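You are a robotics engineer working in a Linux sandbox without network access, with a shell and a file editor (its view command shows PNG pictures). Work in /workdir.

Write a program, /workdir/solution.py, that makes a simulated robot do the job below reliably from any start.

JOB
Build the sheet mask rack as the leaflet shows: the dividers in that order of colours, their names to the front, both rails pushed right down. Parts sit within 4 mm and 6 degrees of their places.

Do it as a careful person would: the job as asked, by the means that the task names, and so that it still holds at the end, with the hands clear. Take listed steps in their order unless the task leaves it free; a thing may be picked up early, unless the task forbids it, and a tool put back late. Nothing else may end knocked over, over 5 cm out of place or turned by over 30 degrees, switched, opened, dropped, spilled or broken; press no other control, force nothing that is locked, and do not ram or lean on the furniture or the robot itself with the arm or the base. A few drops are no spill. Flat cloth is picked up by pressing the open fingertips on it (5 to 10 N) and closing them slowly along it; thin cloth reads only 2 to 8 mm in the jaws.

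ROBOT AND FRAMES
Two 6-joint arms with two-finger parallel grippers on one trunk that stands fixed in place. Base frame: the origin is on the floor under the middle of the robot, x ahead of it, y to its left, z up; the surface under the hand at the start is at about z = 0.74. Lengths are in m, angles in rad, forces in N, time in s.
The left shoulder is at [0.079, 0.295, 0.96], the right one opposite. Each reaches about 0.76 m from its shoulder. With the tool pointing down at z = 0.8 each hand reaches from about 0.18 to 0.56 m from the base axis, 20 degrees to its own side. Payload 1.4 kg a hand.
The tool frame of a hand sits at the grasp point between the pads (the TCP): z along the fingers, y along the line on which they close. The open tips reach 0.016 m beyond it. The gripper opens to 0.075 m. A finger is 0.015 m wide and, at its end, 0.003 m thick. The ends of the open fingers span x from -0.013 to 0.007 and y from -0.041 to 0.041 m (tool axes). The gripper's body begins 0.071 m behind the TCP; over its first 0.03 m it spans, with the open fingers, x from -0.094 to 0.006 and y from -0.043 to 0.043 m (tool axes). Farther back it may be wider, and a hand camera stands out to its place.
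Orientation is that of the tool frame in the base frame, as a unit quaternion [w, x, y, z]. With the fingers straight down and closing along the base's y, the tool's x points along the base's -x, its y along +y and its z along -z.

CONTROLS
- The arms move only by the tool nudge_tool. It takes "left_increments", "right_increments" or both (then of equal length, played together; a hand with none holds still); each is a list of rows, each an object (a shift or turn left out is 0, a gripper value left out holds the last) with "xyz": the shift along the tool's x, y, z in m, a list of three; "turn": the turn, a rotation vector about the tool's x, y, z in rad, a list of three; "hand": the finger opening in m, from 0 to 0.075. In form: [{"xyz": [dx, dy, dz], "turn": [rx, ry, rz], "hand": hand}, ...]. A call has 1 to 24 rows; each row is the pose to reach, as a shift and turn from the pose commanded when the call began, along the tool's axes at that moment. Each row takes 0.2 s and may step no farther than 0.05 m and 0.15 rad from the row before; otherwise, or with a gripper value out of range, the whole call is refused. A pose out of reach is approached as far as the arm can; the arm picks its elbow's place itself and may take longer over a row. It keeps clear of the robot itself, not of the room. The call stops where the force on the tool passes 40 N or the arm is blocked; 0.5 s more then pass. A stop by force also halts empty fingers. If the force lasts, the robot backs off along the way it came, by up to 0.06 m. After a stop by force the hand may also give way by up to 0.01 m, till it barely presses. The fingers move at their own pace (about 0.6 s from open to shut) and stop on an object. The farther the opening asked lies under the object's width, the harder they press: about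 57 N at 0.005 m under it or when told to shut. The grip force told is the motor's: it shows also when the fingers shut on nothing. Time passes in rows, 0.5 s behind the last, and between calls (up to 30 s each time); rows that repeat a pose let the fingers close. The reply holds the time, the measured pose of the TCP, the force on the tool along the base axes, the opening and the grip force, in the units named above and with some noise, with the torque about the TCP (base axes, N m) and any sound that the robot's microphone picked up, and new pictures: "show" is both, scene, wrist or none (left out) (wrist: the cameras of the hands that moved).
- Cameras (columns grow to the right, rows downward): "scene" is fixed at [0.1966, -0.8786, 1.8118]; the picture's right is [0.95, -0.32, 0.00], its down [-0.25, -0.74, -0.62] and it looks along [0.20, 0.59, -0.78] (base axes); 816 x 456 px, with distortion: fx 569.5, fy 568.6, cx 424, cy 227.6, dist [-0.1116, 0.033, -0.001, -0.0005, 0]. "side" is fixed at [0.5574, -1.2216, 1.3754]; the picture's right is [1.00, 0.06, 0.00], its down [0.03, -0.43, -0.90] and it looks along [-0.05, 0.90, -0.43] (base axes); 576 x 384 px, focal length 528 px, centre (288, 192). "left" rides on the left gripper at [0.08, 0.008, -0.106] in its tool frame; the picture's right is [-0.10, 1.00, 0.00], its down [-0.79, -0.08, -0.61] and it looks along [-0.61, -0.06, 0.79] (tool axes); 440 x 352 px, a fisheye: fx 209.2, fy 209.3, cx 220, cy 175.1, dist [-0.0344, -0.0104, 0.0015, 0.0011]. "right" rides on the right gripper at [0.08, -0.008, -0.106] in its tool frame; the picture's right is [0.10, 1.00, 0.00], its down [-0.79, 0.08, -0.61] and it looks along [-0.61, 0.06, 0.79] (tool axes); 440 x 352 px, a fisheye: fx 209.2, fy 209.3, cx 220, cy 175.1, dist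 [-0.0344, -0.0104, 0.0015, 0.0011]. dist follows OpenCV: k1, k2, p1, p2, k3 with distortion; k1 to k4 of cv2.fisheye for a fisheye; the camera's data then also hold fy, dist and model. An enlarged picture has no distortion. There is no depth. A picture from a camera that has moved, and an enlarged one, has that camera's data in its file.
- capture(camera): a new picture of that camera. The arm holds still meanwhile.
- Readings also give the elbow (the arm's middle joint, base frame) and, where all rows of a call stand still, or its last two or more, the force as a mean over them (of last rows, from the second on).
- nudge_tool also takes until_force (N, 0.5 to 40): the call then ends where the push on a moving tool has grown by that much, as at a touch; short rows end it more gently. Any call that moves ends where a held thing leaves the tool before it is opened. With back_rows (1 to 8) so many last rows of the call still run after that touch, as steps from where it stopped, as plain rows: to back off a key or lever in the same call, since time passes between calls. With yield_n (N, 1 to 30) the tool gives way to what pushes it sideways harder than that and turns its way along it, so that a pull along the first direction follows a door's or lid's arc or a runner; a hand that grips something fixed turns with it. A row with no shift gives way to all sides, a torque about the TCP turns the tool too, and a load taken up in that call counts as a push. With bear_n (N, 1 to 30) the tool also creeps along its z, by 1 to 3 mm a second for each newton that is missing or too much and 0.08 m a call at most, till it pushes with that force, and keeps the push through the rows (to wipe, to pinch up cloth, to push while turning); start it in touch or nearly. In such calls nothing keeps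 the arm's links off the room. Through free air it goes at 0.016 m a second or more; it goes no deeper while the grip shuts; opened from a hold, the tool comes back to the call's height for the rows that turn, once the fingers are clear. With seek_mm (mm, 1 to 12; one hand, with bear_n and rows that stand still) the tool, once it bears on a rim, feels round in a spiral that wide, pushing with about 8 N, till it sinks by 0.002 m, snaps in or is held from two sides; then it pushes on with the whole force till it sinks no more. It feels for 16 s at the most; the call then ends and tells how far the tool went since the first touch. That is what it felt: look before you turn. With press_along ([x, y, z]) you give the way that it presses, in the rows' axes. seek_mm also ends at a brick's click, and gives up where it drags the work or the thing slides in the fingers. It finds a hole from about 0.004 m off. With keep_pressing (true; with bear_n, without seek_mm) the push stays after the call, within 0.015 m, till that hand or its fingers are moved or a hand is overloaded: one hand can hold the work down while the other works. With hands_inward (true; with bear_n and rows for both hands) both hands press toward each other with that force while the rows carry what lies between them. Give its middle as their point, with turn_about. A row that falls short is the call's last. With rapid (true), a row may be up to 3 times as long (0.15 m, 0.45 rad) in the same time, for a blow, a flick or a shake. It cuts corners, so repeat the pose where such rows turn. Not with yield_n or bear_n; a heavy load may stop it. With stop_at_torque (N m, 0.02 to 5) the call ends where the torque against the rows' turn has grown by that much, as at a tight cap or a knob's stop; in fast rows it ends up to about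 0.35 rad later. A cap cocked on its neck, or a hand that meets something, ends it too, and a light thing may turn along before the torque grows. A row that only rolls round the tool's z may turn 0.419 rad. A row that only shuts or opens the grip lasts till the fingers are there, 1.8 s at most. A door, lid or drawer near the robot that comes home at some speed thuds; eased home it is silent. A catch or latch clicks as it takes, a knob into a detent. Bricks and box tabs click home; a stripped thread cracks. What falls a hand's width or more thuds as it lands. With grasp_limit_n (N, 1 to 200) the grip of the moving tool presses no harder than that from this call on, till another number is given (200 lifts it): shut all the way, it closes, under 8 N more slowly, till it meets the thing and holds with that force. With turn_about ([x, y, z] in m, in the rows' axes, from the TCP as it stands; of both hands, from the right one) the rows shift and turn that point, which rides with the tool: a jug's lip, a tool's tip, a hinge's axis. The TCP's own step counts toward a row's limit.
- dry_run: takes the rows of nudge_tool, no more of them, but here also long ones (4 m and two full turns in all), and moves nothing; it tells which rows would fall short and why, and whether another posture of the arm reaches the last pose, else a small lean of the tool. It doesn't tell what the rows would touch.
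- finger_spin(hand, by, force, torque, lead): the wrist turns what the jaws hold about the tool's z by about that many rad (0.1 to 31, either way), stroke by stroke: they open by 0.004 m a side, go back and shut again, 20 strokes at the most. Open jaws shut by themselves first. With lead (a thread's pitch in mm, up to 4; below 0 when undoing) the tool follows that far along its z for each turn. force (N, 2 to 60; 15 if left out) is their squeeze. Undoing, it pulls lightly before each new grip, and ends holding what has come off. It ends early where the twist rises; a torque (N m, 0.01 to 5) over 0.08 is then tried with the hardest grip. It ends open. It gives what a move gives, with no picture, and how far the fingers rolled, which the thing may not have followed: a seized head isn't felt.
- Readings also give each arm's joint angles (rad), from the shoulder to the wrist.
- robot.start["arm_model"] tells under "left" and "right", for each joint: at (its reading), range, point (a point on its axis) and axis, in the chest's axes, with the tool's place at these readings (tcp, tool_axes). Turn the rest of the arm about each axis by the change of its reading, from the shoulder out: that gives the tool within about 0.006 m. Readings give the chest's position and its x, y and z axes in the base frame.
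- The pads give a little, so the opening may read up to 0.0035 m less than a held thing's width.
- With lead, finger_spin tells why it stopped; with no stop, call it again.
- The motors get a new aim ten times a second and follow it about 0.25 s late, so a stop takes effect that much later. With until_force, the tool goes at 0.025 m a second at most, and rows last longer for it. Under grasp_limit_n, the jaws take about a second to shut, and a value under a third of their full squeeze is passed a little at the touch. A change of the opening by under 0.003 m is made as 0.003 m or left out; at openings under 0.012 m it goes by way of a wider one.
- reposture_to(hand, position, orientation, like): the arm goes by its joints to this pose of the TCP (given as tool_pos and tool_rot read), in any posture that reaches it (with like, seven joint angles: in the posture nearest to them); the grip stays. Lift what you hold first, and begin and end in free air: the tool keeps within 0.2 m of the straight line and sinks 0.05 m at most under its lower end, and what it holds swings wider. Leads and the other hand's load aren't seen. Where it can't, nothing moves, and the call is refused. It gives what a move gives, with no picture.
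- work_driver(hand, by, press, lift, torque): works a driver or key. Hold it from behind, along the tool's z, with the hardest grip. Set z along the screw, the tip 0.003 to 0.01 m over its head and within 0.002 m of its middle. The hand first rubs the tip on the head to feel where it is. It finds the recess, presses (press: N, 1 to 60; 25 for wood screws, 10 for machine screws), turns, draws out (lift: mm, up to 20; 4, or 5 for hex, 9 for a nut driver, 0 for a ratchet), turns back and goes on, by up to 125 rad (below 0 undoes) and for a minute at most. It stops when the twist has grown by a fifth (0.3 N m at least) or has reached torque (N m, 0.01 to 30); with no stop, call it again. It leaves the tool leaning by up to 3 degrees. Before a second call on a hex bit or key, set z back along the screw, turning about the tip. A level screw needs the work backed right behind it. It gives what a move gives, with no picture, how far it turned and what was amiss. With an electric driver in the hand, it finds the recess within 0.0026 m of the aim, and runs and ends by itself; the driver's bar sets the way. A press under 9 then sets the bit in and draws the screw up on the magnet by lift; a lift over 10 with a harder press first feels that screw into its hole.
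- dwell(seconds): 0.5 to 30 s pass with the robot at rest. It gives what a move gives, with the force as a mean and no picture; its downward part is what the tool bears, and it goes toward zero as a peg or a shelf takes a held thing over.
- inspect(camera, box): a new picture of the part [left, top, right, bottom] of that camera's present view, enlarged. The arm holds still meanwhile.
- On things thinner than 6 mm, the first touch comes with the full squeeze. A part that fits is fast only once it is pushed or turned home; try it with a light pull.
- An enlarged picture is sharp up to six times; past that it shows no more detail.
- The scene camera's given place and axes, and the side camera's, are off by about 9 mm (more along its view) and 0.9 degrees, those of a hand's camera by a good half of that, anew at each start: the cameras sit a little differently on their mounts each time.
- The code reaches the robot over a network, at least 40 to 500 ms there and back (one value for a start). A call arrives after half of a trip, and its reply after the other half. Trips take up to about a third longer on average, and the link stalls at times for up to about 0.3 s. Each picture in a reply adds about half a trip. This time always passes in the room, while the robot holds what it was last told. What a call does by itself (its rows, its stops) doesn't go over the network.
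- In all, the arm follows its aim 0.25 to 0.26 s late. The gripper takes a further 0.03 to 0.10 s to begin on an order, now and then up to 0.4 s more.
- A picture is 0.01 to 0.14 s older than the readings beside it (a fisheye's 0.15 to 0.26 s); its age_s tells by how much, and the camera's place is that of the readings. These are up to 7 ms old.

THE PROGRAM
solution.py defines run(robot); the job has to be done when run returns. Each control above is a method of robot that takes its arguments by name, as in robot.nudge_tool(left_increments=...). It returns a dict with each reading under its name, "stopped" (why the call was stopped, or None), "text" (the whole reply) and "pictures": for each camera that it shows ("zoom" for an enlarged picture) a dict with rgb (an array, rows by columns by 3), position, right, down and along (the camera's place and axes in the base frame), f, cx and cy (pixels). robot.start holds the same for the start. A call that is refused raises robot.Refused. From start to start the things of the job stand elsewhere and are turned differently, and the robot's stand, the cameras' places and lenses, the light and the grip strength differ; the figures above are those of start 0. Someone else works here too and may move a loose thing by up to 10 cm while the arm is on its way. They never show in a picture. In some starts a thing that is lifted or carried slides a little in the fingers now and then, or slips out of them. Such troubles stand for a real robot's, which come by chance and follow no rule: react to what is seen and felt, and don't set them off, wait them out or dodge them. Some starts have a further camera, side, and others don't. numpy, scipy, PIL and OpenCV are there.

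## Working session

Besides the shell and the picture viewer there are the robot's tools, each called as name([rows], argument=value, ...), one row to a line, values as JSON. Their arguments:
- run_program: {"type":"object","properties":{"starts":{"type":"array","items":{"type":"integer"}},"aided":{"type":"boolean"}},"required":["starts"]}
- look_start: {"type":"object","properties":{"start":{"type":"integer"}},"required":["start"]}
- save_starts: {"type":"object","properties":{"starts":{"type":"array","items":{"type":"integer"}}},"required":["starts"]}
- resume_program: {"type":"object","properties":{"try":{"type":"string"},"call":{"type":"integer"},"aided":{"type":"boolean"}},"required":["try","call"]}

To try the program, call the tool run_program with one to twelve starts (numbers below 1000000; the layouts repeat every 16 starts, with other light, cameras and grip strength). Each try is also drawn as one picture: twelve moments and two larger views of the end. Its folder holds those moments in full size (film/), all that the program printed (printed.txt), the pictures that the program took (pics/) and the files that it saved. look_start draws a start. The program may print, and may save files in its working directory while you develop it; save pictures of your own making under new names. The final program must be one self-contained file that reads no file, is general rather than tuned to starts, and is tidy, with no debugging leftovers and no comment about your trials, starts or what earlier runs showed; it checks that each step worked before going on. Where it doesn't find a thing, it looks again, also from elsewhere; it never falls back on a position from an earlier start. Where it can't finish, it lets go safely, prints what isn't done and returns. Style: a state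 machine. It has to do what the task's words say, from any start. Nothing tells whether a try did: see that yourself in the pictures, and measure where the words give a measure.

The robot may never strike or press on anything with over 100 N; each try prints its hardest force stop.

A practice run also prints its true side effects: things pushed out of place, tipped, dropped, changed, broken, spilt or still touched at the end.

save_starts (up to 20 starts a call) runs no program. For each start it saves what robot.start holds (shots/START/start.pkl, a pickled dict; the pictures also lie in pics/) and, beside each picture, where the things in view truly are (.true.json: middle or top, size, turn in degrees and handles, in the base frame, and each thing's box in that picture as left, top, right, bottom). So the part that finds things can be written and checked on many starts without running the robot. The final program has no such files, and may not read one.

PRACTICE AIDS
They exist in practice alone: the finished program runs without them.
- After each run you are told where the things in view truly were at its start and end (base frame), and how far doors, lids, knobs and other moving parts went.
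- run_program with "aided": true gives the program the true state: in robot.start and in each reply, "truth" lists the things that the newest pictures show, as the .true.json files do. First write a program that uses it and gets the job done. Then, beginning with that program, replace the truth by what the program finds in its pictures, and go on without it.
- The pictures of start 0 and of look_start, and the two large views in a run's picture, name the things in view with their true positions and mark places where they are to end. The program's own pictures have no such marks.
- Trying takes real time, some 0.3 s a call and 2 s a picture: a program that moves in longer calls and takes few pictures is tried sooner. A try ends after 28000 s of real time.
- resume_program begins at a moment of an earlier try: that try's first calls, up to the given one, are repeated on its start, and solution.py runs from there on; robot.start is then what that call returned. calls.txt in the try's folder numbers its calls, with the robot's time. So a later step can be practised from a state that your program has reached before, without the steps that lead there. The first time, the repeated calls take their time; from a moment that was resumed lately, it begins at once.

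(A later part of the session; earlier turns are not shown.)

```bash
cd /workdir; cat src/f_planner.py
```

```text
# ---------------------------------------------------------------------------------- planning

# The gap beyond which more room is no better, and the room that the robot keeps between its arms' rods.
FAR, GUARDS = 50 * MM, np.array([42, 42, 20, 20]) * MM
HAND_CORNERS = np.array([(0, 0, 50), (100, 0, -120), (-96, 0, -64)]) * MM


def clearance(cell, arm, poses, opening=None, loaded=True, ignore=(), table=True):
    """For each pose of the hand, the gap between the arm with its load and all else, up to FAR."""
    poses = np.array(poses)
    gaps = [arm.own_gap(poses)] if table else []
    width = arm.width if opening is None else opening
    movers = [(arm.hand.shape, np.eye(4))] + [(f.shape, frame(EY * f.shape.side * width / 2)) for f in arm.fingers]
    if arm.load and loaded:
        movers.append((arm.load.shape, arm.load.local))
    others = [body for body in cell.bodies()
              if not (body.rides_on(arm.hand) or body in ignore or isinstance(body.shape, BlockShape))]
    cloud = np.vstack([transform(body.rest_pose, body.shape.surface) for body in others])
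    guarded = np.concatenate([np.full(len(body.shape.surface), isinstance(body.shape, ROBOT)) for body in others])
    solids = [body for body in others if not isinstance(body.shape, Board)]
    other = cell.other(arm)
    rods = [] if other.hand in ignore else other.rods(other.pose[None])

    def room(points, own_guard=0.0):
        """The distance from points to the table, the leaflet, the robot's body and the other arm."""
        height = points[..., 2] - TABLE
        leaflet = (cell.leaflet_foot - points[..., 0]) * np.cos(LEAFLET_LEAN) + height * np.sin(LEAFLET_LEAN)
        fixed = [height, leaflet, *(block.distance(points) for block in (PLATFORM, SHOULDERS, MAST))] if table else []
        return np.minimum.reduce(fixed + [rod_distance(points, *rod) - max(guard, own_guard) for rod, guard in zip(rods, GUARDS)])

    for shape, local in movers:
        placed = poses @ local
        inner = transform(invert(placed), cloud)
        near = ((inner > shape.low - FAR) & (inner < shape.high + FAR)).all(-1)
        distances = np.full(near.shape, FAR)
        distances[near] = shape.distance(inner[near])
        points = transform(placed, shape.surface[::3] if isinstance(shape, Board) else shape.surface)
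        gaps += [distances.min(1), room(points).min(1)]
        for body in solids:
            inner = transform(invert(body.pose), points)
            near = ((inner > body.shape.low - FAR) & (inner < body.shape.high + FAR)).all(-1)
            distances = np.full(near.shape, FAR)
            distances[near] = body.shape.distance(inner[near])
            gaps.append(distances.min(1))
    for (a, b, radius), guard in zip(arm.rods(poses), GUARDS):
        gaps.append(rod_distance(cloud[::2], a[:, None], b[:, None], radius + guard * guarded[::2]).min(1))
        gaps.append(room(np.linspace(a, b, 4), guard).min(0) - radius)
    return np.minimum.reduce(gaps)


def swing(arm, a, b, spacing=18 * MM):
    """The poses from a to b when all joints turn evenly."""
    (start, end), _ = arm.solve([a, b])
    probe = transform(arm.kinematics.forward(np.linspace(start, end, 9))[0], HAND_CORNERS)
    length = np.linalg.norm(np.diff(probe, axis=0), axis=2).max(1).sum()
    return np.concatenate([arm.poses_at(np.linspace(start, end, int(length / spacing) + 2))[1:-1], [b]])


def detours(cell, arm, pose, count):
    """A few free poses round about this one, well spread."""
    inward = unit(np.r_[arm.kinematics.column - pose[:2, 3], 0])
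    ways = [EZ, inward, unit(np.cross(pose[:3, 1], EZ))]
    shifts = lattice([0, 0.04, 0.08, 0.13, 0.19], [0, 0.05, 0.11], [-0.17, -0.08, 0, 0.08, 0.17]) @ ways
    shifts = np.vstack([shifts[1:], -0.05 * pose[:3, 2], -0.1 * pose[:3, 2]])
    poses = np.array([shifted(pose, shift) for shift in shifts])
    poses = poses[arm.solve(poses)[1] > 8 * MM]
    if not len(poses):
        return []
    places = poses[:, :3, 3] - pose[:3, 3]
    merits = clearance(cell, arm, poses) - 0.15 * np.linalg.norm(places * [1, 1, 0.4], axis=1)
    chosen = []
    for _ in range(min(count, len(poses))):
        chosen.append(merits.argmax())
        merits -= 0.06 * np.exp(-(np.linalg.norm(places - places[chosen[-1]], axis=1) / 0.06) ** 2)
    return list(poses[chosen])


def stand_off(cell, arm, pose):
    """A pose near this one that is safe even before the hand has had a look."""
    poses = [pose @ frame(EZ * -back * MM) for back in (15, 35, 55)] + detours(cell, arm, pose, 3)
    gaps, reach = clearance(cell, arm, poses), arm.solve(poses)[1]
    return poses[np.argmax(np.minimum(gaps, 12 * MM + 4 * arm.doubt_at(pose)[0]) - (reach < 8 * MM))]


def route(cell, arm, goal):
    """A way to the goal that keeps well clear of everything, by a lazy search over detours."""
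    least_gap = min(2 * MM, clearance(cell, arm, [arm.pose, goal]).min() - 0.5 * MM)
    least_reach = min(2 * MM, arm.solve([arm.pose])[1][0] - 1 * MM)

    def price(poses):
        gaps = clearance(cell, arm, poses)
        if (gaps < least_gap).any() or (arm.solve(poses)[1] < least_reach).any():
            return np.inf
        return len(poses) + 3 + (30 * (1 - gaps / FAR) ** 3 + 150 * (1 - gaps / FAR) ** 12).sum()

    direct = swing(arm, arm.pose, goal)
    if price(direct) < 2 * len(direct) + 3:
        return direct
    nodes = [arm.pose, goal]
    for pose, count in ((arm.pose, 6), (goal, 6), (direct[len(direct) // 2], 4)):
        nodes += detours(cell, arm, pose, count)
    corners = transform(np.array(nodes), HAND_CORNERS)
    steps = np.linalg.norm(corners[:, None] - corners, axis=3).max(2) / (18 * MM) + 3
    costs, ways = steps * (1 - np.eye(len(nodes))), {}
    while True:
        total, before = dijkstra(costs, indices=0, return_predecessors=True)
        if total[1] == np.inf:
            return None
        legs = [(before[1], 1)]
        while legs[0][0]:
            legs.insert(0, (before[legs[0][0]], legs[0][0]))
        if all(leg in ways for leg in legs):
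            return np.concatenate([ways[leg] for leg in legs])
        for a, b in legs:
            if (a, b) not in ways:
                ways[a, b] = swing(arm, nodes[a], nodes[b])
                costs[a, b] = price(ways[a, b])


def overview(arm, place):
    """The pose within reach from which the camera best looks down on this place of the table."""
    trials = lattice(range(-160, 81, 20), range(-120, 121, 30), range(-30, 31, 10), (0, -10, -20))
    poses = np.array([frame([*place, TABLE] + np.array([x, y, 0]) * MM, np.array([roll, pitch, 0]) * DEG)
                      @ tool_pose([-0.025, 0, 0.24], np.pi, 0) for x, y, roll, pitch in trials])
    poses[:, 2, 3] = np.maximum(poses[:, 2, 3], 0.965)
    able = (arm.solve(poses)[1] > 10 * MM) & (poses[:, 0, 3] > 0.26)
    return poses[np.argmin(np.linalg.norm(trials * [1, 1, 1.5, 2], axis=1) + 1000 * ~able)]


def vantage(cell, arm, points, normal, visits=(), stand=None):
    """Poses from which the arm's camera sees the points on a face at a slant, the best first.

    They keep clear of the other hand, also at the poses that it is to visit, and the robot
    should hide little of the stand from them.
    """
    middle, mount, other = points.mean(0), invert(arm.camera.local), cell.other(arm)
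    bearing, turns = np.arctan2(normal[1], normal[0]), [-150, -120, *range(-75, 76, 15), 120, 150]
    poses, merits = [], []
    for turn, rise, distance, roll in lattice(turns, (28, 40, 52, 64), (0.25, 0.3, 0.36, 0.45), range(0, 360, 30)):
        eye = frame(middle, EZ * (bearing + turn * DEG)) @ frame(turn=-EY * rise * DEG) @ frame(EX * distance)
        poses.append(eye @ from_axes([0, 0, 0], EY, -EZ, -EX) @ frame(turn=EZ * roll * DEG) @ frame(turn=-EX * 22 * DEG) @ mount)
        merits.append(-((abs(turn) - 20) / 45) ** 2 - ((rise - 36) / 25) ** 2 - 4 * distance)
    poses, merits = np.array(poses), np.array(merits)
    joints, reach = arm.solve(poses)
    merits += cell.whims(len(poses)) - 0.15 * np.abs(joints - arm.solve([arm.pose])[0]).max(1)
    ranked, order = best_few(np.where(reach > 20 * MM, merits, -np.inf), len(poses)), np.zeros(0, int)
    while len(ranked) and len(order) < 30:
        some, ranked, gaps = ranked[:400], ranked[400:], FAR
        for visit in (other.pose, *visits):
            with other.hand.imagined_at(visit):
                gaps = np.minimum(gaps, clearance(cell, arm, poses[some]))
        merits[some] -= 7 * (1 - gaps / FAR)
        order = np.r_[order, some[gaps > 15 * MM]]
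    order = order[best_few(merits[order], 60)]
    others = [body for body in cell.bodies()
              if not body.rides_on(arm.hand) and body.distance(middle) > 0]
    sights = [(points, others)]
    if stand:
        sights.append((transform(stand.pose, stand.shape.face), [body for body in others if isinstance(body.shape, ROBOT)]))
    for i, (sight, screens) in itertools.product(order, sights):
        eye = (poses[i] @ arm.camera.local)[:3, 3]
        merits[i] -= 4 * np.mean(np.any([body.blocks(eye, sight, 0.0) for body in screens], axis=0))
    return list(poses[order[np.argsort(-merits[order])]])


def fingertip_poses(places):
    """Poses of the hand with its tips at each (x, y, z), for a heading and a lean in degrees."""
    return np.array([tool_pose(place[:3] * MM, *place[3:] * DEG) @ frame([-1 * MM, 0, -16 * MM]) for place in places])


@cache
def grips_for(part):
    """Places of the hand in the part's frame, and how good a hold each gives."""
    if part.is_rail:
        places = lattice([0], GROOVES[1:] + 14, [14.5], [-90, 90], [-40, -20, 0, 20])
        return fingertip_poses(places), -0.5 * (places[:, 1] / 70) ** 2 - 0.3 * ((places[:, 4] - 20) / 40) ** 2
    places = lattice(range(-45, 46, 15), np.arange(46, 125, 10), range(-75, 31, 15), [-90, 90])
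    poses = np.array([tool_pose([0, y * MM, z * MM], heading * DEG, lean * DEG) for y, z, lean, heading in places])
    slide = np.arange(0, 60) * MM
    pad = transform(poses, [0, 0, 8 * MM])[:, None]
    hold = np.minimum(*((part.shape.face_distance(pad + slide[:, None] * way) < -3 * MM).cumprod(1).sum(1)
                        for way in (EZ, -poses[:, None, :3, 2])))
    palm = transform(invert(poses), part.shape.surface)
    free = PalmShape().distance(palm).min(1) > 10 * MM
    merits = np.minimum(hold, 42) / 25 - (places[:, 0] / 70) ** 2 - 0.5 * ((places[:, 2] + 25) / 50) ** 2
    keep = free & (hold >= 18)
    return poses[keep], merits[keep]


def rescue_grips(part):
    """Two families of grips on a fallen part, with their merits.

    One is across its edges, the tips down to its lower face; the other on its faces, from any side.
    """
    up, (half, _, _) = np.sign(part.pose[2, 0]), part.shape.high
    lying = frame([-up * half, 0, part.shape.end_height / 2], EY * up * np.pi / 2)
    spots, leans, tilts = (GROOVES[1:] + 14, [-20, 0, 20], [-12, 0, 12]) if part.is_rail else ([-77, 77], [-10, 0, 10], [0])
    places = lattice([0], spots, [0.5], [-90, 90], leans, tilts)
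    tilted = np.array([frame(EZ * abs(tilt) * 0.4 * MM, EY * tilt * DEG) for tilt in places[:, 5]])
    yield lying @ tilted @ fingertip_poses(places[:, :5]), -np.abs(places[:, 4:]) @ [0.015, 0.15] - (not part.is_rail)
    grips, holds = grips_for(part)
    flipped = frame(EZ * part.shape.high[2], EX * np.pi) @ grips
    free = PalmShape().distance(transform(invert(flipped), part.shape.surface)).min(1) > 10 * MM
    free &= part.is_rail | (part.shape.face_distance(flipped[:, :3, 3]) < -10 * MM)
    yield np.vstack([grips, flipped[free]]), np.r_[holds, holds[free] - 0.5]


ENOUGH_REACH = 12 * MM
HANDS_APART = 25 * MM
HANDOVER_COST, REGRIP_COST = 2, 5


def reach_at(arm, poses, backs):
    """The reach that is left at each grasp, just above it, and backed off from it."""
    return np.minimum.reduce([arm.solve(p)[1] for p in (poses, shifted(poses, EZ * 30 * MM), backs)])


def rate(cell, arm, body, place, grips, opening, leeway=0.0, spare=0.0):
    """How well the hand can take or leave a body at a place by each grip; minus infinity where it can't.

    Leeway eases what is asked of gaps and reach; spare asks for so much more reach.
    """
    poses, backs = place @ grips, place @ body.shape.backed_off(grips)
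    reach = reach_at(arm, poses, backs)
    merits = np.full(len(poses), -np.inf)
    able = reach > ENOUGH_REACH - 2.5 * leeway + spare
    if able.any():
        other = cell.other(arm)
        ignore = [body, other.hand, *other.fingers]
        gap = np.minimum(*(clearance(cell, arm, stage[able], opening, False, ignore) for stage in (poses, backs)))
        merits[able] = np.where(gap > 1 * MM - leeway, 0, -np.inf) - 1.5 * (1 - np.minimum(gap / (9 * MM), 1)) ** 2 \
            - 1.5 * (1 - np.minimum(reach[able] / (50 * MM), 1)) ** 2
    return merits + cell.whims(len(poses))


def best_few(merits, count):
    order = np.argsort(-merits)[:count]
    return order[merits[order] > -np.inf]


def hand_gaps(grips, others):
    """The gap between two hands on one part, for each pair of their grips."""
    shapes = [(PalmShape(), np.eye(4))] + [(FingerShape(s), frame(EY * s * 8 * MM)) for s in (-1, 1)]
    cloud = np.vstack([transform(local, shape.surface) for shape, local in shapes])

    def one_way(a, b):
        points = transform(invert(a)[:, None] @ b[None], cloud)
        return np.minimum.reduce([shape.distance(points - local[:3, 3]).min(-1) for shape, local in shapes[:2]])

    return np.minimum(one_way(grips, others), one_way(others, grips).T)


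def passing_on(grips, takes, taking):
    """For each grip, the other hand's best merit among those of its grips that keep clear of it."""
    best = best_few(taking, 100)
    if not len(best):
        return np.full(len(grips), -np.inf)
    return np.where(hand_gaps(grips, takes[best]) > HANDS_APART + 10 * MM, taking[best], -np.inf).max(1)


@cache
def meeting_poses(any_way):
    """Poses of a part for a handover, about upright or turned any way, and how awkward each is."""
    turns = (lattice(range(0, 360, 15), range(-90, 91, 15), range(-60, 61, 20)) if any_way else
             lattice([-20, 0, 20], [-40, -20, 0], range(-45, 46, 15)))
    turned = np.array([frame(turn=turn) for turn in Rotation.from_euler("ZYX", turns, degrees=True).as_rotvec()])
    places = lattice([0.33, 0.40, 0.47], [-0.08, 0, 0.08], [0.93, 0.99])
    return np.vstack([shifted(turned, place) for place in places]), np.tile(np.abs(turns[:, int(any_way):]).sum(1) / 60, len(places))


def meeting(cell, part, giver, grip, take, any_way):
    """A pose of the part in which both hands can hold it with these grips, if there is one."""
    taker, (poses, awkward) = cell.other(giver), meeting_poses(any_way)

    def best(reach, count):
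        return best_few(np.where(reach > 18 * MM, np.minimum(reach, 60 * MM) / (15 * MM) - awkward, -np.inf), count)

    likely = best(np.minimum(giver.kinematics.inverse(poses @ grip)[1], taker.kinematics.inverse(poses @ take)[1]) + 10 * MM, 400)
    if not len(likely):
        return None
    poses, awkward = poses[likely], awkward[likely]
    grip_back, take_back = part.shape.backed_off(np.array([grip, take]))
    reach = np.minimum(reach_at(giver, poses @ grip, poses @ grip_back), reach_at(taker, poses @ take, poses @ take_back))
    for pose in poses[best(reach, 12)]:
        gaps = []
        for arm, own, other in ((taker, [take, take_back], grip), (giver, [grip, grip_back], take)):
            with cell.other(arm).hand.imagined_at(pose @ other):
                gaps.append(clearance(cell, arm, pose @ own, part.opening_for(own[0]), False, [part]))
        if np.min(gaps) > HANDS_APART:
            return pose
    return None


def choose_handover(cell, part, giver, grip, taking, any_way=False):
    """The other hand's grip and the part's pose for a handover, given that hand's merits for its grips."""
    takes = grips_for(part)[0][best_few(taking, 150)]
    for take in takes[hand_gaps(grip[None], takes)[0] > HANDS_APART][:25] if len(takes) else ():
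        place = meeting(cell, part, giver, grip, take, any_way)
        if place is not None:
            return take, place
    return None


def choose_grasp(cell, part, picking, setting, staging):
    """The best hand and grip for a pick, given how each hand rates each grip for each step.

    The same hand sets the part, or hands it over, or stands it in the front groove to grip it anew.
    """
    grips, options = grips_for(part)[0], []
    regrip = max(merits.max() for merits in setting.values()) - REGRIP_COST
    for arm in picking:
        direct, taking = picking[arm] + setting[arm], setting[cell.other(arm)]
        for merits in (direct, picking[arm] + staging[arm] + regrip):
            options += [(merits[i], arm, i, False) for i in best_few(merits, 1)]
        if picking[arm].max() + taking.max() - HANDOVER_COST > direct.max():
            picks = best_few(picking[arm], 120)
            options += [(picking[arm][i] + merit - HANDOVER_COST, arm, i, True)
                        for i, merit in zip(picks, passing_on(grips[picks], grips, taking))]
    for i in best_few(np.array([option[0] for option in options]), 150):
        _, arm, pick, handed_over = options[i]
        if not handed_over or choose_handover(cell, part, arm, grips[pick], setting[cell.other(arm)]):
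            return arm, grips[pick]
    return None
```

```bash
cd /workdir; sed -n 1,330p src/g_job.py
```

```text
# ----------------------------------------------------------------------------------- the job

LEEWAY = 3 * MM
RAIL_TILT = 14
PLATE_CAUGHT, RAIL_CAUGHT = 8 * MM, 13 * MM
LEANING, NEARLY_UPRIGHT = 2 * MM, 1.5 * MM
PULLS = np.array([0, 12, 24, 35, 55, 75, 100]) * MM
MOST_OUT_OF_PLACE = 43 * MM
MOST_STEPS, MOST_NUDGES = 90, 5
ROUND_ABOUT = (0, 0), (-0.09, 0), (-0.03, 0.12), (-0.03, -0.12), (0.08, 0)


class Job:
    """The state machine: each state is a method that returns the next state."""

    def __init__(self, robot):
        self.cell, self.failures = Cell(robot), (Setback, robot.Refused, ValueError)
        self.part = self.arm = self.watcher = self.grasp = self.handover = self.berth = self.way = None
        self.pulls, self.lost_at, self.steps = {}, {}, Counter()
        self.tries = self.nudges = self.spare = 0

    def run(self):
        state = self.survey
        while state:
            self.steps[self.part] += 1
            if self.steps[self.part] > MOST_STEPS:
                state = self.finish
            try:
                state = state()
            except self.failures as setback:
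                print(f"{state.__name__}: {setback}")
                self.steps[self.part] += 5
                state = {OutOfReach: self.reconsider, LoadUnseen: self.regain}.get(type(setback), self.recover)

    # Moves and looks that several states share.

    @property
    def touch(self):
        """The force that counts as a touch; it grows with each setback, lest it is only friction."""
        return 10 + 3 * min(self.cell.setbacks + self.tries, 6)

    @property
    def for_good(self):
        """Whether the part at hand is bound for its own seat."""
        return np.allclose(self.berth, self.part.seat)

    @staticmethod
    def check(arm, stopped=None):
        if arm.load and not arm.feels(arm.load):
            raise Setback(f"the {arm.load.name} has slipped out")
        if stopped:
            raise Setback(f"the {arm.side} arm was stopped: {stopped}")

    def move(self, arm, *poses, **options):
        self.check(arm, arm.move(*poses, **options))

    def try_travel(self, arm, *goals):
        """Goes to the first of the goals to which there is a free way. Returns whether there was one."""
        other = self.cell.other(arm)
        for attempt, goal in enumerate(goals[:3] * 2):
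            if attempt == len(goals[:3]) and not other.load:
                self.park(other)
            poses = route(self.cell, arm, goal)
            if poses is not None:
                self.move(arm, *poses)
                return True
        return False

    def travel(self, arm, *goals):
        if not self.try_travel(arm, *goals):
            raise Setback(f"the {arm.side} arm has no free way")

    def park(self, arm):
        goal = tool_pose([0.31, arm.sign * 0.36, 0.98], np.pi, 0)
        poses = route(self.cell, arm, goal) if np.abs(goal - arm.pose).max() > 0.03 else None
        if poses is not None:
            self.move(arm, *poses)
        if arm is self.watcher:
            self.watcher = None

    def make_room(self, arm, poses):
        """Sends the other arm away if it stands near these poses."""
        other = self.cell.other(arm)
        ignore = [body for body in self.cell.bodies() if not body.rides_on(other.hand)]
        if clearance(self.cell, arm, poses, ignore=ignore, table=False).min() < 0.8 * FAR:
            self.park(other)

    def find(self, arm, stand, pinned=False):
        """Looks down on a stand from one place after another, asking a little less of the fit each time."""
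        cell = self.cell
        for attempt, shift in enumerate(ROUND_ABOUT[:1] * 2 + ROUND_ABOUT[1:] + ROUND_ABOUT[:1]):
            goal, least = overview(arm, stand.pose[:2, 3] + shift), 0.92 - 0.025 * attempt
            self.make_room(arm, [goal])
            self.travel(arm, goal)
            if not arm.calibrated:
                cell.calibrate(arm)
            if arm.lessons and stand in cell.stands and self.find_again(arm, stand, least - 0.05):
                return
            if cell.locate(arm, stand, least, pinned):
                return
        cell.forget(stand)
        raise Setback(f"the {stand.name} is not to be seen")

    def find_again(self, arm, stand, least):
        """Whether the stand is where it was, perhaps partly under a part that has been dropped."""
        if self.cell.look([arm], stand, least=least):
            return True
        if self.part not in self.lost_at or self.part.known:
            return False
        self.cell.find_loose(arm, self.part, stand, stand.pose[:2, 3])
        return self.part.known and self.cell.look([arm], stand, least=least)

    def look(self, arms, stand, unrest=1.0):
        shown = [self.part] if self.part and self.part.known and self.part.parent in (stand, *(arm.hand for arm in arms)) else []
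        views = self.cell.look(arms, stand, shown, unrest) or self.cell.look(arms, stand, shown, 3 * unrest)
        if views is None:
            raise Setback(f"the {stand.name} is not where it was")
        if shown and not self.part.known:
            raise Setback(f"the {self.part.name} is not where it was")
        return views

    def look_at_rack(self):
        return self.look([arm for arm in (self.watcher, self.arm) if arm], self.cell.base)

    def sees_part(self, views):
        return self.cell.share(views, [self.part]) > 0.72

    def look_from(self, arm, stand, points, side, rank=0):
        """Takes the camera to where it sees the points from that side of the stand, and looks."""
        self.park(self.cell.other(arm))
        poses = vantage(self.cell, arm, transform(stand.pose, points), stand.pose[:3, :3] @ side)
        self.travel(arm, *(poses[rank:] or poses))
        return self.look([arm], stand)

    def face_load(self, holder):
        """Takes the other hand's camera to where it sees a face of what this hand holds."""
        part, watcher = holder.load, self.cell.other(holder)
        side = part.pose[:3, 0] * np.sign(part.pose[:2, 0] @ (watcher.kinematics.column - part.pose[:2, 3]))
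        self.travel(watcher, *vantage(self.cell, watcher, transform(part.pose, part.shape.face), side))

    def sight_load(self, holder):
        if not self.cell.look_at_load(holder):
            raise LoadUnseen(f"the {self.part.name} is not seen in the hand")

    def reach_for(self, arm, body, grip, opening):
        """Takes the fingers to a grip on a stand or on a part in it, with looks on the way."""
        stand, back = body.parent or body, body.shape.backed_off(grip[None])[0]
        near = shifted(grip, unit(back[:3, 3] - grip[:3, 3]) * 12 * MM)

        def entry():
            """Clear of the body and, as far as the arm reaches, over its top even if it leans."""
            pose = body.rest_pose @ back
            poses = [shifted(pose, share * (transform(body.pose, back[:3, 3]) - pose[:3, 3])) for share in (1, 0.5, 0)]
            return poses[np.argmax(np.minimum(arm.solve(poses)[1], 4 * MM))]

        self.make_room(arm, [body.rest_pose @ grip, entry()])
        arm.grip(opening)
        self.travel(arm, stand_off(self.cell, arm, entry()))
        self.look([arm], stand)
        if arm.solve([entry(), body.rest_pose @ grip])[1].min() < 2 * MM:
            raise OutOfReach(f"the {arm.side} arm does not reach the {body.name} this way")
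        self.travel(arm, entry())
        self.look([arm], stand)
        self.move(arm, entry(), body.rest_pose @ near, pace=10 * MM, rest=3, until_force=self.touch + 2)
        self.look([arm], stand)
        self.check(arm, arm.home_in(body.rest_pose @ near, spread(0.8, 0.8)))
        self.move(arm, body.rest_pose @ grip, pace=5 * MM, rest=3, until_force=self.touch + 2)

    def let_go(self, arm, part):
        """Opens the fingers as far as there is room, and draws them off the part."""
        arm.load, grip = None, invert(part.pose) @ arm.pose
        roomy = [opening for opening in part.narrow + np.array([4, 8]) * MM
                 if clearance(self.cell, arm, [arm.pose], opening, ignore=[part])[0] > 3 * MM]
        arm.grip(part.opening_for(grip) if by_edges(grip) else max(roomy, default=part.narrow))
        self.move(arm, part.pose @ part.shape.backed_off(invert(part.pose) @ arm.pose[None])[0], pace=10 * MM)

    def best_grip(self, body, grips, merits, opening, leeway=0.0):
        """The hand and the grip that suit a body best where it is."""
        rated = {arm: merits(arm) + rate(self.cell, arm, body, body.rest_pose, grips, opening, leeway, self.spare)
                 for arm in self.cell.arms.values()}
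        arm = max(rated, key=lambda arm: rated[arm].max())
        if rated[arm].max() == -np.inf:
            raise Setback(f"neither hand can get at the {body.name}")
        return arm, grips[rated[arm].argmax()]

    def slide(self, stand, distance):
        """Hooks a finger into a stand's front and slides it that far to the back (or to the front)."""
        cell = self.cell
        opening, tilt = (0, 25 * DEG) if distance > 0 else (24.3 * MM, 0)
        hands = frame(-EX * (opening / 2 + 1.8 * MM)) @ fingertip_poses(lattice([0], [0], [0], [-90, 90], [-30, -15, 0, 15, 30]))
        hooks = np.vstack([frame(tip, -EY * tilt) @ hands for tip in stand.shape.HOOKS[int(distance > 0)]])
        end = stand.pose @ frame(EX * (distance + np.sign(distance) * 20 * MM))
        arm, hook = self.best_grip(stand, hooks, lambda arm: rate(cell, arm, stand, end, hooks, opening, 30 * MM)
                                   - np.abs(hooks[:, 1, 2]) - hooks[:, 0, 3] / (20 * MM), opening)
        self.reach_for(arm, stand, hook, opening)
        start, play, lag = stand.pose, np.sign(distance) * (2 if stand is cell.base else 5) * MM, 0.0
        goal = start @ frame(EX * (distance + play)) @ hook
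        for _ in range(3):
            self.move(arm, goal, pace=4 * MM)
            behind = start[:3, 0] @ (goal[:3, 3] - arm.pose[:3, 3])
            lag += behind
            if abs(behind) < 3 * MM:
                break
        stand.local = start @ frame(EX * (distance - behind))
        self.move(arm, shifted(arm.pose, -lag * start[:3, 0]), pace=8 * MM)
        self.move(arm, stand.pose @ hook @ BACK_OFF, pace=10 * MM)
        try:
            self.look([arm], stand, unrest=2)
        finally:
            stand.drawn += transform(invert(stand.pose), start[:3, 3])[0]

    def berths(self):
        """Where on the base the part at hand may go: its seat, and for a plate the free front groove."""
        front = self.cell.plates[-1].seat
        return [self.part.seat] + [front] * (not self.part.is_rail and self.part.parent is not self.cell.base)

    def releases(self, berth):
        """The poses in which the part at hand can be let go there."""
        base, part = self.cell.base.pose, self.part
        if part.is_rail:
            return [base @ part.lowered([0, 0, 5], RAIL_TILT, turn) for turn in (0, np.pi)]
        return [base @ berth]

    def rate_setting(self, arm, grips, berth, leeway=0.0):
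        return np.array([rate(self.cell, arm, self.part, pose, grips, self.part.narrow, leeway)
                         for pose in self.releases(berth)])

    def rate_rescue(self, giver):
        """How well each grip of the other hand leads on for a fallen part: to its seat, back again or to a tray."""
        grips, holds = grips_for(self.part)
        own, back = (holds + self.rate_setting(arm, grips, self.part.seat, LEEWAY / 2).max(0)
                     for arm in (self.cell.other(giver), giver))
        onward, firm = np.full(len(grips), -REGRIP_COST, float), best_few(holds, 120)
        onward[firm] = np.maximum(onward[firm], passing_on(grips[firm], grips, back) - HANDOVER_COST)
        return np.maximum(own, holds + onward)

    def tray_place(self):
        """A tray and a free place in it where the hand can stand the part that it holds, if there is one."""
        cell, part, grip = self.cell, self.part, invert(self.part.local)
        if part.is_rail:
            places = [(tray, RAIL_IN_TRAY @ frame(turn=EZ * turn))
                      for tray in cell.trays.values() if not cell.riders(tray) for turn in (0, np.pi)]
        else:
            places = [(tray, slot) for tray in cell.trays.values() for slot in cell.free_slots(tray, tray.shape.used)]
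        merits = [rate(cell, self.arm, part, tray.pose @ place, grip[None], part.narrow, LEEWAY)[0] for tray, place in places]
        return None if by_edges(grip) or max(merits, default=-np.inf) == -np.inf else places[np.argmax(merits)]

    def way_in(self):
        """The poses of the part from just above its seat to home, and the point that leads.

        A plate dips one corner into the groove, leans it against the groove's end and then levels out.
        A rail, tilted to keep the fingers off the plates, combs their ears into line, moves in against
        their shoulders and slides down these into the notches.
        """
        base, part = self.cell.base.pose, self.part
        if part.is_rail:
            sways = self.cell.sways() / MM
            aim = (sways.min() + sways.max()) / 2 + (0, 1.2, -1.2, 0)[self.tries]
            shifts = (aim, 6, 25), (aim, 6, 17), (aim / 2, 6, 13.5), (0, -4.5, 11.5), (0, -4, 6), (0, -1, 1)
            return [base @ part.lowered(shift, RAIL_TILT, self.way * np.pi) for shift in shifts], np.eye(4)
        corner, slide = frame(EY * self.way * part.shape.high[1]), 5 + 2.5 * self.tries
        return [base @ self.berth @ corner @ frame([0, self.way * y * MM, z * MM], -EX * self.way * tilt * DEG) @ invert(corner)
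                for y, z, tilt in ((-3, 19, 4), (-3, 10, 4), (slide, 9, 4), (slide - 1, 6, 0.5), (0.5, -4, 0))], corner

    def stray_plate(self):
        """The plate to stand upright next, if the rack leans or its plates lean both ways."""
        cell, sways = self.cell, self.cell.sways()
        fewest = min(np.flatnonzero(sways > LEANING), np.flatnonzero(sways < -LEANING), key=len)
        if self.nudges >= MOST_NUDGES:
            return None
        if self.part is None:
            return cell.plates[-1] if abs(np.median(sways)) > NEARLY_UPRIGHT else None
        return cell.plates[fewest[-1]] if len(fewest) and not any(rail.placed for rail in cell.rails.values()) else None

    # The states.

    def survey(self):
        """Each free hand finds the base and its own tray, and what is in them."""
        cell = self.cell
        for count, arm in enumerate(arm for arm in cell.arms.values() if not arm.load):
            tray, rail = cell.trays[arm.side], cell.rails[arm.side]
            arm.grip(WIDE_OPEN)
            self.find(arm, cell.base, pinned=count > 0)
            self.find(arm, tray)
            cell.take_stock(arm, tray)
            if not rail.known:
                cell.find_loose(arm, rail, tray, (tray.pose @ RAIL_IN_TRAY)[:2, 3])
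            self.park(arm)
        return self.carry if self.arm and self.arm.load else self.next_part

    def next_part(self):
        cell = self.cell
        part = next((part for part in cell.parts if not part.placed), None)
        if part is not self.part:
            cell.setbacks = self.nudges = self.spare = 0
        self.part, self.watcher, self.tries = part, None, 0
        if part is None:
            return self.tidy_up
        if not part.known:
            return self.search
        if part.fallen:
            return self.retrieve
        if part.is_rail and part.parent is cell.base and part.local[2, 3] > BaseShape.TOP:
            return self.press
        return self.straighten if part.is_rail and self.stray_plate() else self.plan

    def search(self):
        """Looks for a missing part where it was lost, then in and round the trays and the base, from several places."""
        cell, part = self.cell, self.part
        places = [stand.pose[:2, 3] for stand in (*cell.trays.values(), cell.base)]
        if part in self.lost_at:
            places.insert(0, self.lost_at[part])
        for (rank, shift), place in itertools.product(enumerate(ROUND_ABOUT), places):
            stand = min(cell.stands, key=lambda stand: np.linalg.norm(stand.pose[:2, 3] - place))
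            arm = cell.arms["left" if place[1] > 0 else "right"]
            self.park(cell.other(arm))
            self.travel(arm, overview(arm, place + shift))
            cell.look([arm], stand)
            cell.find_loose(arm, part, stand, place + shift)
            if not part.known and (stand is cell.base or not part.is_rail):
                views = self.look_from(arm, stand, lattice(stand.shape.SLOTS, [-60 * MM, 60 * MM], [90 * MM]), -EX, 6 * rank)
                if part.is_rail:
                    cell.gap_under(views, part, part.seat)
                else:
                    cell.take_stock(arm, stand)
            if part.known:
                return self.next_part
        for tray in cell.trays.values():
```

```bash
cd /workdir; sed -n 331,650p src/g_job.py
```

```text
            cell.forget(tray)
        raise Setback(f"the {part.name} is not to be seen")

    def retrieve(self):
        """Chooses a grip on a fallen part such that the other hand can take it over."""
        cell, part, options = self.cell, self.part, []
        takings = {arm: self.rate_rescue(arm) for arm in cell.arms.values()}
        for arm, (grips, merits) in itertools.product(takings, rescue_grips(part)):
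            picking = merits + rate(cell, arm, part, part.pose, grips, part.opening_for(grips[0]),
                                    LEEWAY * by_edges(grips[0]), self.spare)
            picks = best_few(picking, 120)
            if len(picks):
                picking[picks] += passing_on(grips[picks], grips_for(part)[0], takings[arm])
                options += [(picking[picks[i]], arm, grips[picks[i]]) for i in best_few(picking[picks], 8)]
        for _, self.arm, self.grasp in sorted(options, key=itemgetter(0), reverse=True):
            if choose_handover(cell, part, self.arm, self.grasp, takings[self.arm], any_way=True):
                return self.pick
        raise Setback(f"neither hand can get at the fallen {part.name}")

    def plan(self):
        """Chooses the hand and the grip for the pick, and what has to be drawn nearer first."""
        cell, part = self.cell, self.part
        stands, (grips, holds) = (part.parent, cell.base), grips_for(part)
        leeway = LEEWAY * min(cell.setbacks, 3) / 4

        def nearer(stand, pull):
            return stand.imagined_at(stand.local @ frame(-EX * pull))

        @cache
        def picking(arm, pull):
            with nearer(part.parent, pull):
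                return holds + rate(cell, arm, part, part.rest_pose, grips, part.wide, spare=self.spare)

        @cache
        def setting(arm, pull):
            with nearer(cell.base, pull):
                return [holds + self.rate_setting(arm, grips, berth, leeway).max(0) for berth in self.berths()]

        def trouble(pulls):
            return sum(20 * MM + pull + 0.1 * (stand.drawn + pull + 5 * MM > MOST_OUT_OF_PLACE)
                       for stand, pull in zip(stands, pulls) if pull)

        for pulls in sorted(itertools.product(PULLS, PULLS), key=trouble):
            if part.parent is cell.base and pulls[0] != pulls[1]:
                continue
            choice = choose_grasp(cell, part, {arm: picking(arm, pulls[0]) for arm in cell.arms.values()},
                                  *({arm: setting(arm, pulls[1])[i] for arm in cell.arms.values()} for i in (0, -1)))
            if choice:
                self.arm, self.grasp = choice
                self.pulls = {stand: pull + 5 * MM for stand, pull in zip(stands, pulls) if pull}
                return self.draw_nearer if self.pulls else self.pick
        raise Setback(f"neither hand can bring the {part.name} to its place")

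    def draw_nearer(self):
        for stand, pull in self.pulls.items():
            self.slide(stand, -pull)
        return self.plan

    def pick(self):
        arm, part = self.arm, self.part
        self.reach_for(arm, part, self.grasp, part.opening_for(self.grasp))
        part.local = invert(part.parent.pose) @ part.rest_pose
        if not arm.take(part):
            part.known = False
            raise Setback(f"the fingers missed the {part.name}")
        self.move(arm, shifted(arm.pose, EZ * 30 * MM), pace=8 * MM)
        return self.carry

    def carry(self):
        """Decides how the part gets to its seat: straight, by the other hand, by the front groove or by a tray."""
        cell, part, arm = self.cell, self.part, self.arm
        grip, (grips, holds) = invert(part.local), grips_for(part)
        for self.berth in () if by_edges(grip) else self.berths():
            if self.rate_setting(arm, grip[None], self.berth, LEEWAY).max() > -np.inf:
                return self.approach
            taking = holds + self.rate_setting(cell.other(arm), grips, self.berth, LEEWAY / 2).max(0)
            self.handover = choose_handover(cell, part, arm, grip, taking) or choose_handover(cell, part, arm, grip, taking, True)
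            if self.handover:
                return self.hand_over
        if self.tray_place():
            return self.put_back
        self.handover = choose_handover(cell, part, arm, grip, self.rate_rescue(arm), any_way=True)
        if not self.handover:
            raise Setback(f"the {arm.side} hand cannot pass the {part.name} on")
        return self.hand_over

    def hand_over(self):
        cell, part, giver = self.cell, self.part, self.arm
        taker, (take, place) = cell.other(giver), self.handover
        back = part.shape.backed_off(take[None])[0]
        self.make_room(giver, [place @ invert(part.local)])
        self.travel(giver, place @ invert(part.local))
        taker.grip(part.wide)
        self.face_load(giver)
        self.sight_load(giver)
        if hand_gaps(invert(part.local)[None], take[None]) < HANDS_APART / 2:
            return self.carry
        self.travel(taker, part.pose @ back)
        self.sight_load(giver)
        self.move(taker, part.pose @ back, part.pose @ take, pace=12 * MM)
        self.sight_load(giver)
        self.check(taker, taker.home_in(part.pose @ take, spread(1, 1)))
        if not taker.take(part):
            raise Setback(f"the fingers missed the {part.name}")
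        self.arm = taker
        self.let_go(giver, part)
        return self.carry

    def put_back(self):
        """Stands the part in a tray, to grip it anew or to be rid of it."""
        part, arm, (tray, place) = self.part, self.arm, self.tray_place()

        def above(height):
            return shifted(tray.pose @ place @ invert(part.local), EZ * height * MM)

        self.make_room(arm, [above(0)])
        self.travel(arm, above(50))
        for height in (28, 22):
            self.look([arm], tray)
            self.check(arm, arm.home_in(above(height), spread(0.7, 0.5)))
        arm.move(above(-6), pace=2.5 * MM, until_force=self.touch)
        if arm.pose[2, 3] > above(9)[2, 3]:
            raise Setback(f"the {part.name} does not go into the {tray.name}")
        part.parent, part.local = tray, place
        self.let_go(arm, part)
        return self.next_part

    def approach(self):
        """Brings the part near its seat and, if there is room, the other hand's camera to where it sees both."""
        cell, part, arm = self.cell, self.part, self.arm
        watcher, grip = cell.other(arm), invert(part.local)
        turn = int(self.rate_setting(arm, grip[None], self.berth, LEEWAY).argmax())
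        self.way = turn if part.is_rail else 1 if transform(grip, EZ * -30 * MM)[1] > 0 else -1
        goal = self.releases(self.berth)[turn] @ grip
        waiting = [shifted(goal, cell.base.pose[:3, :3] @ shift) for shift in part.waiting]
        self.make_room(arm, [goal, *waiting])
        self.travel(arm, *waiting)
        side = cell.base.pose[:3, :3] @ [-1, np.sign(part.seat[1, 3]), 0]
        visits = [arm.pose, goal @ BACK_OFF]
        with arm.hand.imagined_at(shifted(goal, EZ * 18 * MM)):
            poses = vantage(cell, watcher, transform(part.pose, part.shape.face), side, visits, cell.base)
        self.watcher, self.tries = watcher if self.try_travel(watcher, *poses[:2], *poses[9:10]) else None, 0
        return self.align

    def align(self):
        part, arm = self.part, self.arm
        tolerance = spread([1.3, 0.7, 2] if part.is_rail else [0.8, 1.3, 2], [1, 1.2, 0.6])
        for _ in range(6):
            if not self.sees_part(self.look_at_rack()):
                raise LoadUnseen(f"the {part.name} is not seen in the hand")
            if self.rate_setting(arm, invert(part.local)[None], self.berth, 1.5 * LEEWAY).max() == -np.inf:
                return self.carry
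            (hover, *_), lead = self.way_in()
            miss = np.abs(difference(hover @ lead, part.pose @ lead))
            if (miss < tolerance).all():
                break
            if miss[3:].max() > 15 * DEG:
                return self.approach
            self.check(arm, arm.home_in(hover @ invert(part.local), spread(0.7, 0.5)))
            if arm.fell_short:
                raise Setback(f"the {arm.side} arm does not reach the {part.name}'s place")
        return self.insert

    def insert(self):
        """Lowers the part along its way in; a plate that sticks on the last stretch gets a second push.

        A plate is far enough in once the groove holds both its ends; a rail, once it has caught all
        the ears and lies over the notches.
        """
        base, part, arm = self.cell.base, self.part, self.arm
        start = invert(base.pose) @ arm.pose
        for first in (1, -2):
            arm.move(*(self.way_in()[0][first:] @ invert(part.local)), pace=2.5 * MM, until_force=self.touch)
            self.check(arm)
            seen = self.sees_part(self.look_at_rack())
            gap = part.height_above(base.pose @ self.berth) if seen else np.inf
            if part.is_rail or not 2 * MM < gap < 12 * MM:
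                break
        outward = abs(transform(invert(base.pose) @ part.pose, EZ * RAIL_TEETH)[1]) - abs(part.seat[1, 3])
        caught = gap < part.play or gap < RAIL_CAUGHT and outward < 1 * MM if part.is_rail else gap < PLATE_CAUGHT
        if caught and gap > -5 * MM:
            return self.release
        self.move(arm, shifted(arm.pose, EZ * 8 * MM), base.pose @ start, pace=4 * MM)
        self.tries += 1
        if self.tries > 3:
            raise Setback(f"the {part.name} does not go in")
        return self.align

    def release(self):
        """Lets go. A seated plate is tipped to the back of its play, so that all stand alike for the rails."""
        base, part, arm = self.cell.base, self.part, self.arm
        part.attach(base)
        if not part.is_rail and self.for_good:
            arm.load = None
            arm.grip(part.narrow)
            push = arm.width / 2 - part.shape.high[0] + MOST_SWAY * (arm.pose[2, 3] - part.pose[2, 3])
            self.move(arm, shifted(arm.pose, push * base.pose[:3, 0]), pace=3 * MM, rest=2)
        self.let_go(arm, part)
        self.tries = 0
        return self.press if part.is_rail else self.verify

    def press(self):
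        """Pushes a rail right down with the closed fingertips."""
        cell, part = self.cell, self.part
        part.local, self.berth = shifted(part.seat, EX * np.median(cell.sways())), part.seat
        grips, holds = grips_for(part)
        spots = part.lowered([0, 1, 12 + 9], 5) @ grips
        arm, spot = self.best_grip(cell.base, spots, lambda arm: holds + 3 * (arm is self.arm), 0, LEEWAY)
        self.arm, self.watcher = arm, self.watcher if arm is self.arm else None
        self.reach_for(arm, cell.base, spot, 0)
        arm.move(shifted(cell.base.pose @ spot, -EZ * (12 + self.touch) * MM), pace=2.5 * MM, until_force=self.touch)
        self.move(arm, cell.base.pose @ spot, cell.base.pose @ spot @ BACK_OFF, pace=10 * MM)
        return self.verify

    def verify(self):
        """Checks that the part has gone home. One that has not is pressed harder or set anew."""
        part = self.part
        self.arm.grip(part.wide)
        gap = self.cell.gap_under(self.look_at_rack(), part, self.berth)
        part.placed = gap < part.play and self.for_good
        self.tries += 1
        if gap < part.play:
            return self.next_part
        if part.is_rail and part.known:
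            return self.press if self.tries < 3 else self.plan
        raise Setback(f"the {part.name} has not gone home")

    def straighten(self):
        """Stands a leaning plate upright with a slow, light pinch; rails take the others along."""
        cell, plate = self.cell, self.stray_plate()
        self.nudges += 1
        grips, holds = grips_for(plate)
        arm, grip = self.best_grip(plate, grips, lambda arm: grips[:, 2, 3] / (20 * MM) + np.minimum(holds, 0.5), plate.wide, LEEWAY)
        self.reach_for(arm, plate, grip, plate.wide)
        arm.grip(0, force=3)
        plate.local = upright(plate.local)
        self.let_go(arm, plate)
        self.look([arm], cell.base)
        return self.next_part

    def reconsider(self):
        """Plans anew, with more reach to spare."""
        self.spare += 8 * MM
        return self.next_part

    def regain(self):
        """Finds a part that has slid far in the fingers, before it is carried anywhere."""
        cell, holder = self.cell, self.arm
        watcher = cell.other(holder)
        if clearance(cell, watcher, [watcher.pose])[0] < 25 * MM:
            self.move(watcher, watcher.pose @ BACK_OFF, pace=8 * MM)
        if clearance(cell, holder, [holder.pose])[0] < FAR:
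            self.move(holder, shifted(holder.pose, EZ * 30 * MM), pace=8 * MM)
        for _ in range(3):
            cell.setbacks += 1
            self.face_load(holder)
            if cell.look_at_load(holder):
                return self.carry
        raise Setback(f"the {self.part.name} is not to be seen in the hand")

    def recover(self):
        """Draws both hands back and surveys the table anew."""
        self.cell.setbacks += 1
        self.tries = self.spare = 0
        for arm in self.cell.arms.values():
            if arm.load and not arm.feels(arm.load):
                self.lost_at[arm.load] = arm.load.pose[:2, 3]
                arm.load.known, arm.load = False, None
            if not arm.load and self.part:
                arm.grip(max(arm.width, self.part.narrow + 8 * MM))
            if clearance(self.cell, arm, [arm.pose])[0] < 25 * MM:
                arm.move(shifted(arm.pose, EZ * 35 * MM) if arm.load else arm.pose @ BACK_OFF, pace=8 * MM)
        for arm in self.cell.arms.values():
            self.park(arm)
        return self.survey

    def tidy_up(self):
        """Puts back what was drawn far, and stands the rack upright."""
        for stand in self.cell.stands:
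            if stand.drawn > MOST_OUT_OF_PLACE and self.cell.setbacks < 4:
                self.slide(stand, stand.drawn - MOST_OUT_OF_PLACE / 2)
        return self.straighten if self.stray_plate() else self.look_over

    def look_over(self):
        """Checks from both sides that the rails are right down and that the rack is upright."""
        cell = self.cell
        for side, rail in cell.rails.items():
            arm = cell.arms[side]
            views = self.look_from(arm, cell.base, transform(rail.seat, rail.shape.face), [-0.5, arm.sign, 0])
            rail.placed, rail.known = cell.gap_under(views, rail, rail.seat) < rail.play, True
        return self.finish if all(part.placed for part in cell.parts) and not self.stray_plate() else self.next_part

    def finish(self):
        """Puts down what is still held, takes the hands away and tells what is not done."""
        cell = self.cell
        with suppress(*self.failures):
            if self.arm and self.arm.load and self.tray_place():
                self.put_back()
        for arm in cell.arms.values():
            with suppress(*self.failures):
                if arm.load:
                    self.park(arm)
                    arm.move(shifted(arm.pose, -EZ * 0.22), pace=5 * MM, until_force=8)
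                    self.let_go(arm, arm.load)
                self.park(arm)
        missing = [part.name for part in cell.parts if not part.placed]
        if missing:
            print("Not in place:", ", ".join(missing))
        elif abs(np.median(cell.sways())) > LEANING:
            print("The rack is built, but it still leans.")
        else:
            print("The rack is built.")


def run(robot):
    Job(robot).run()
```

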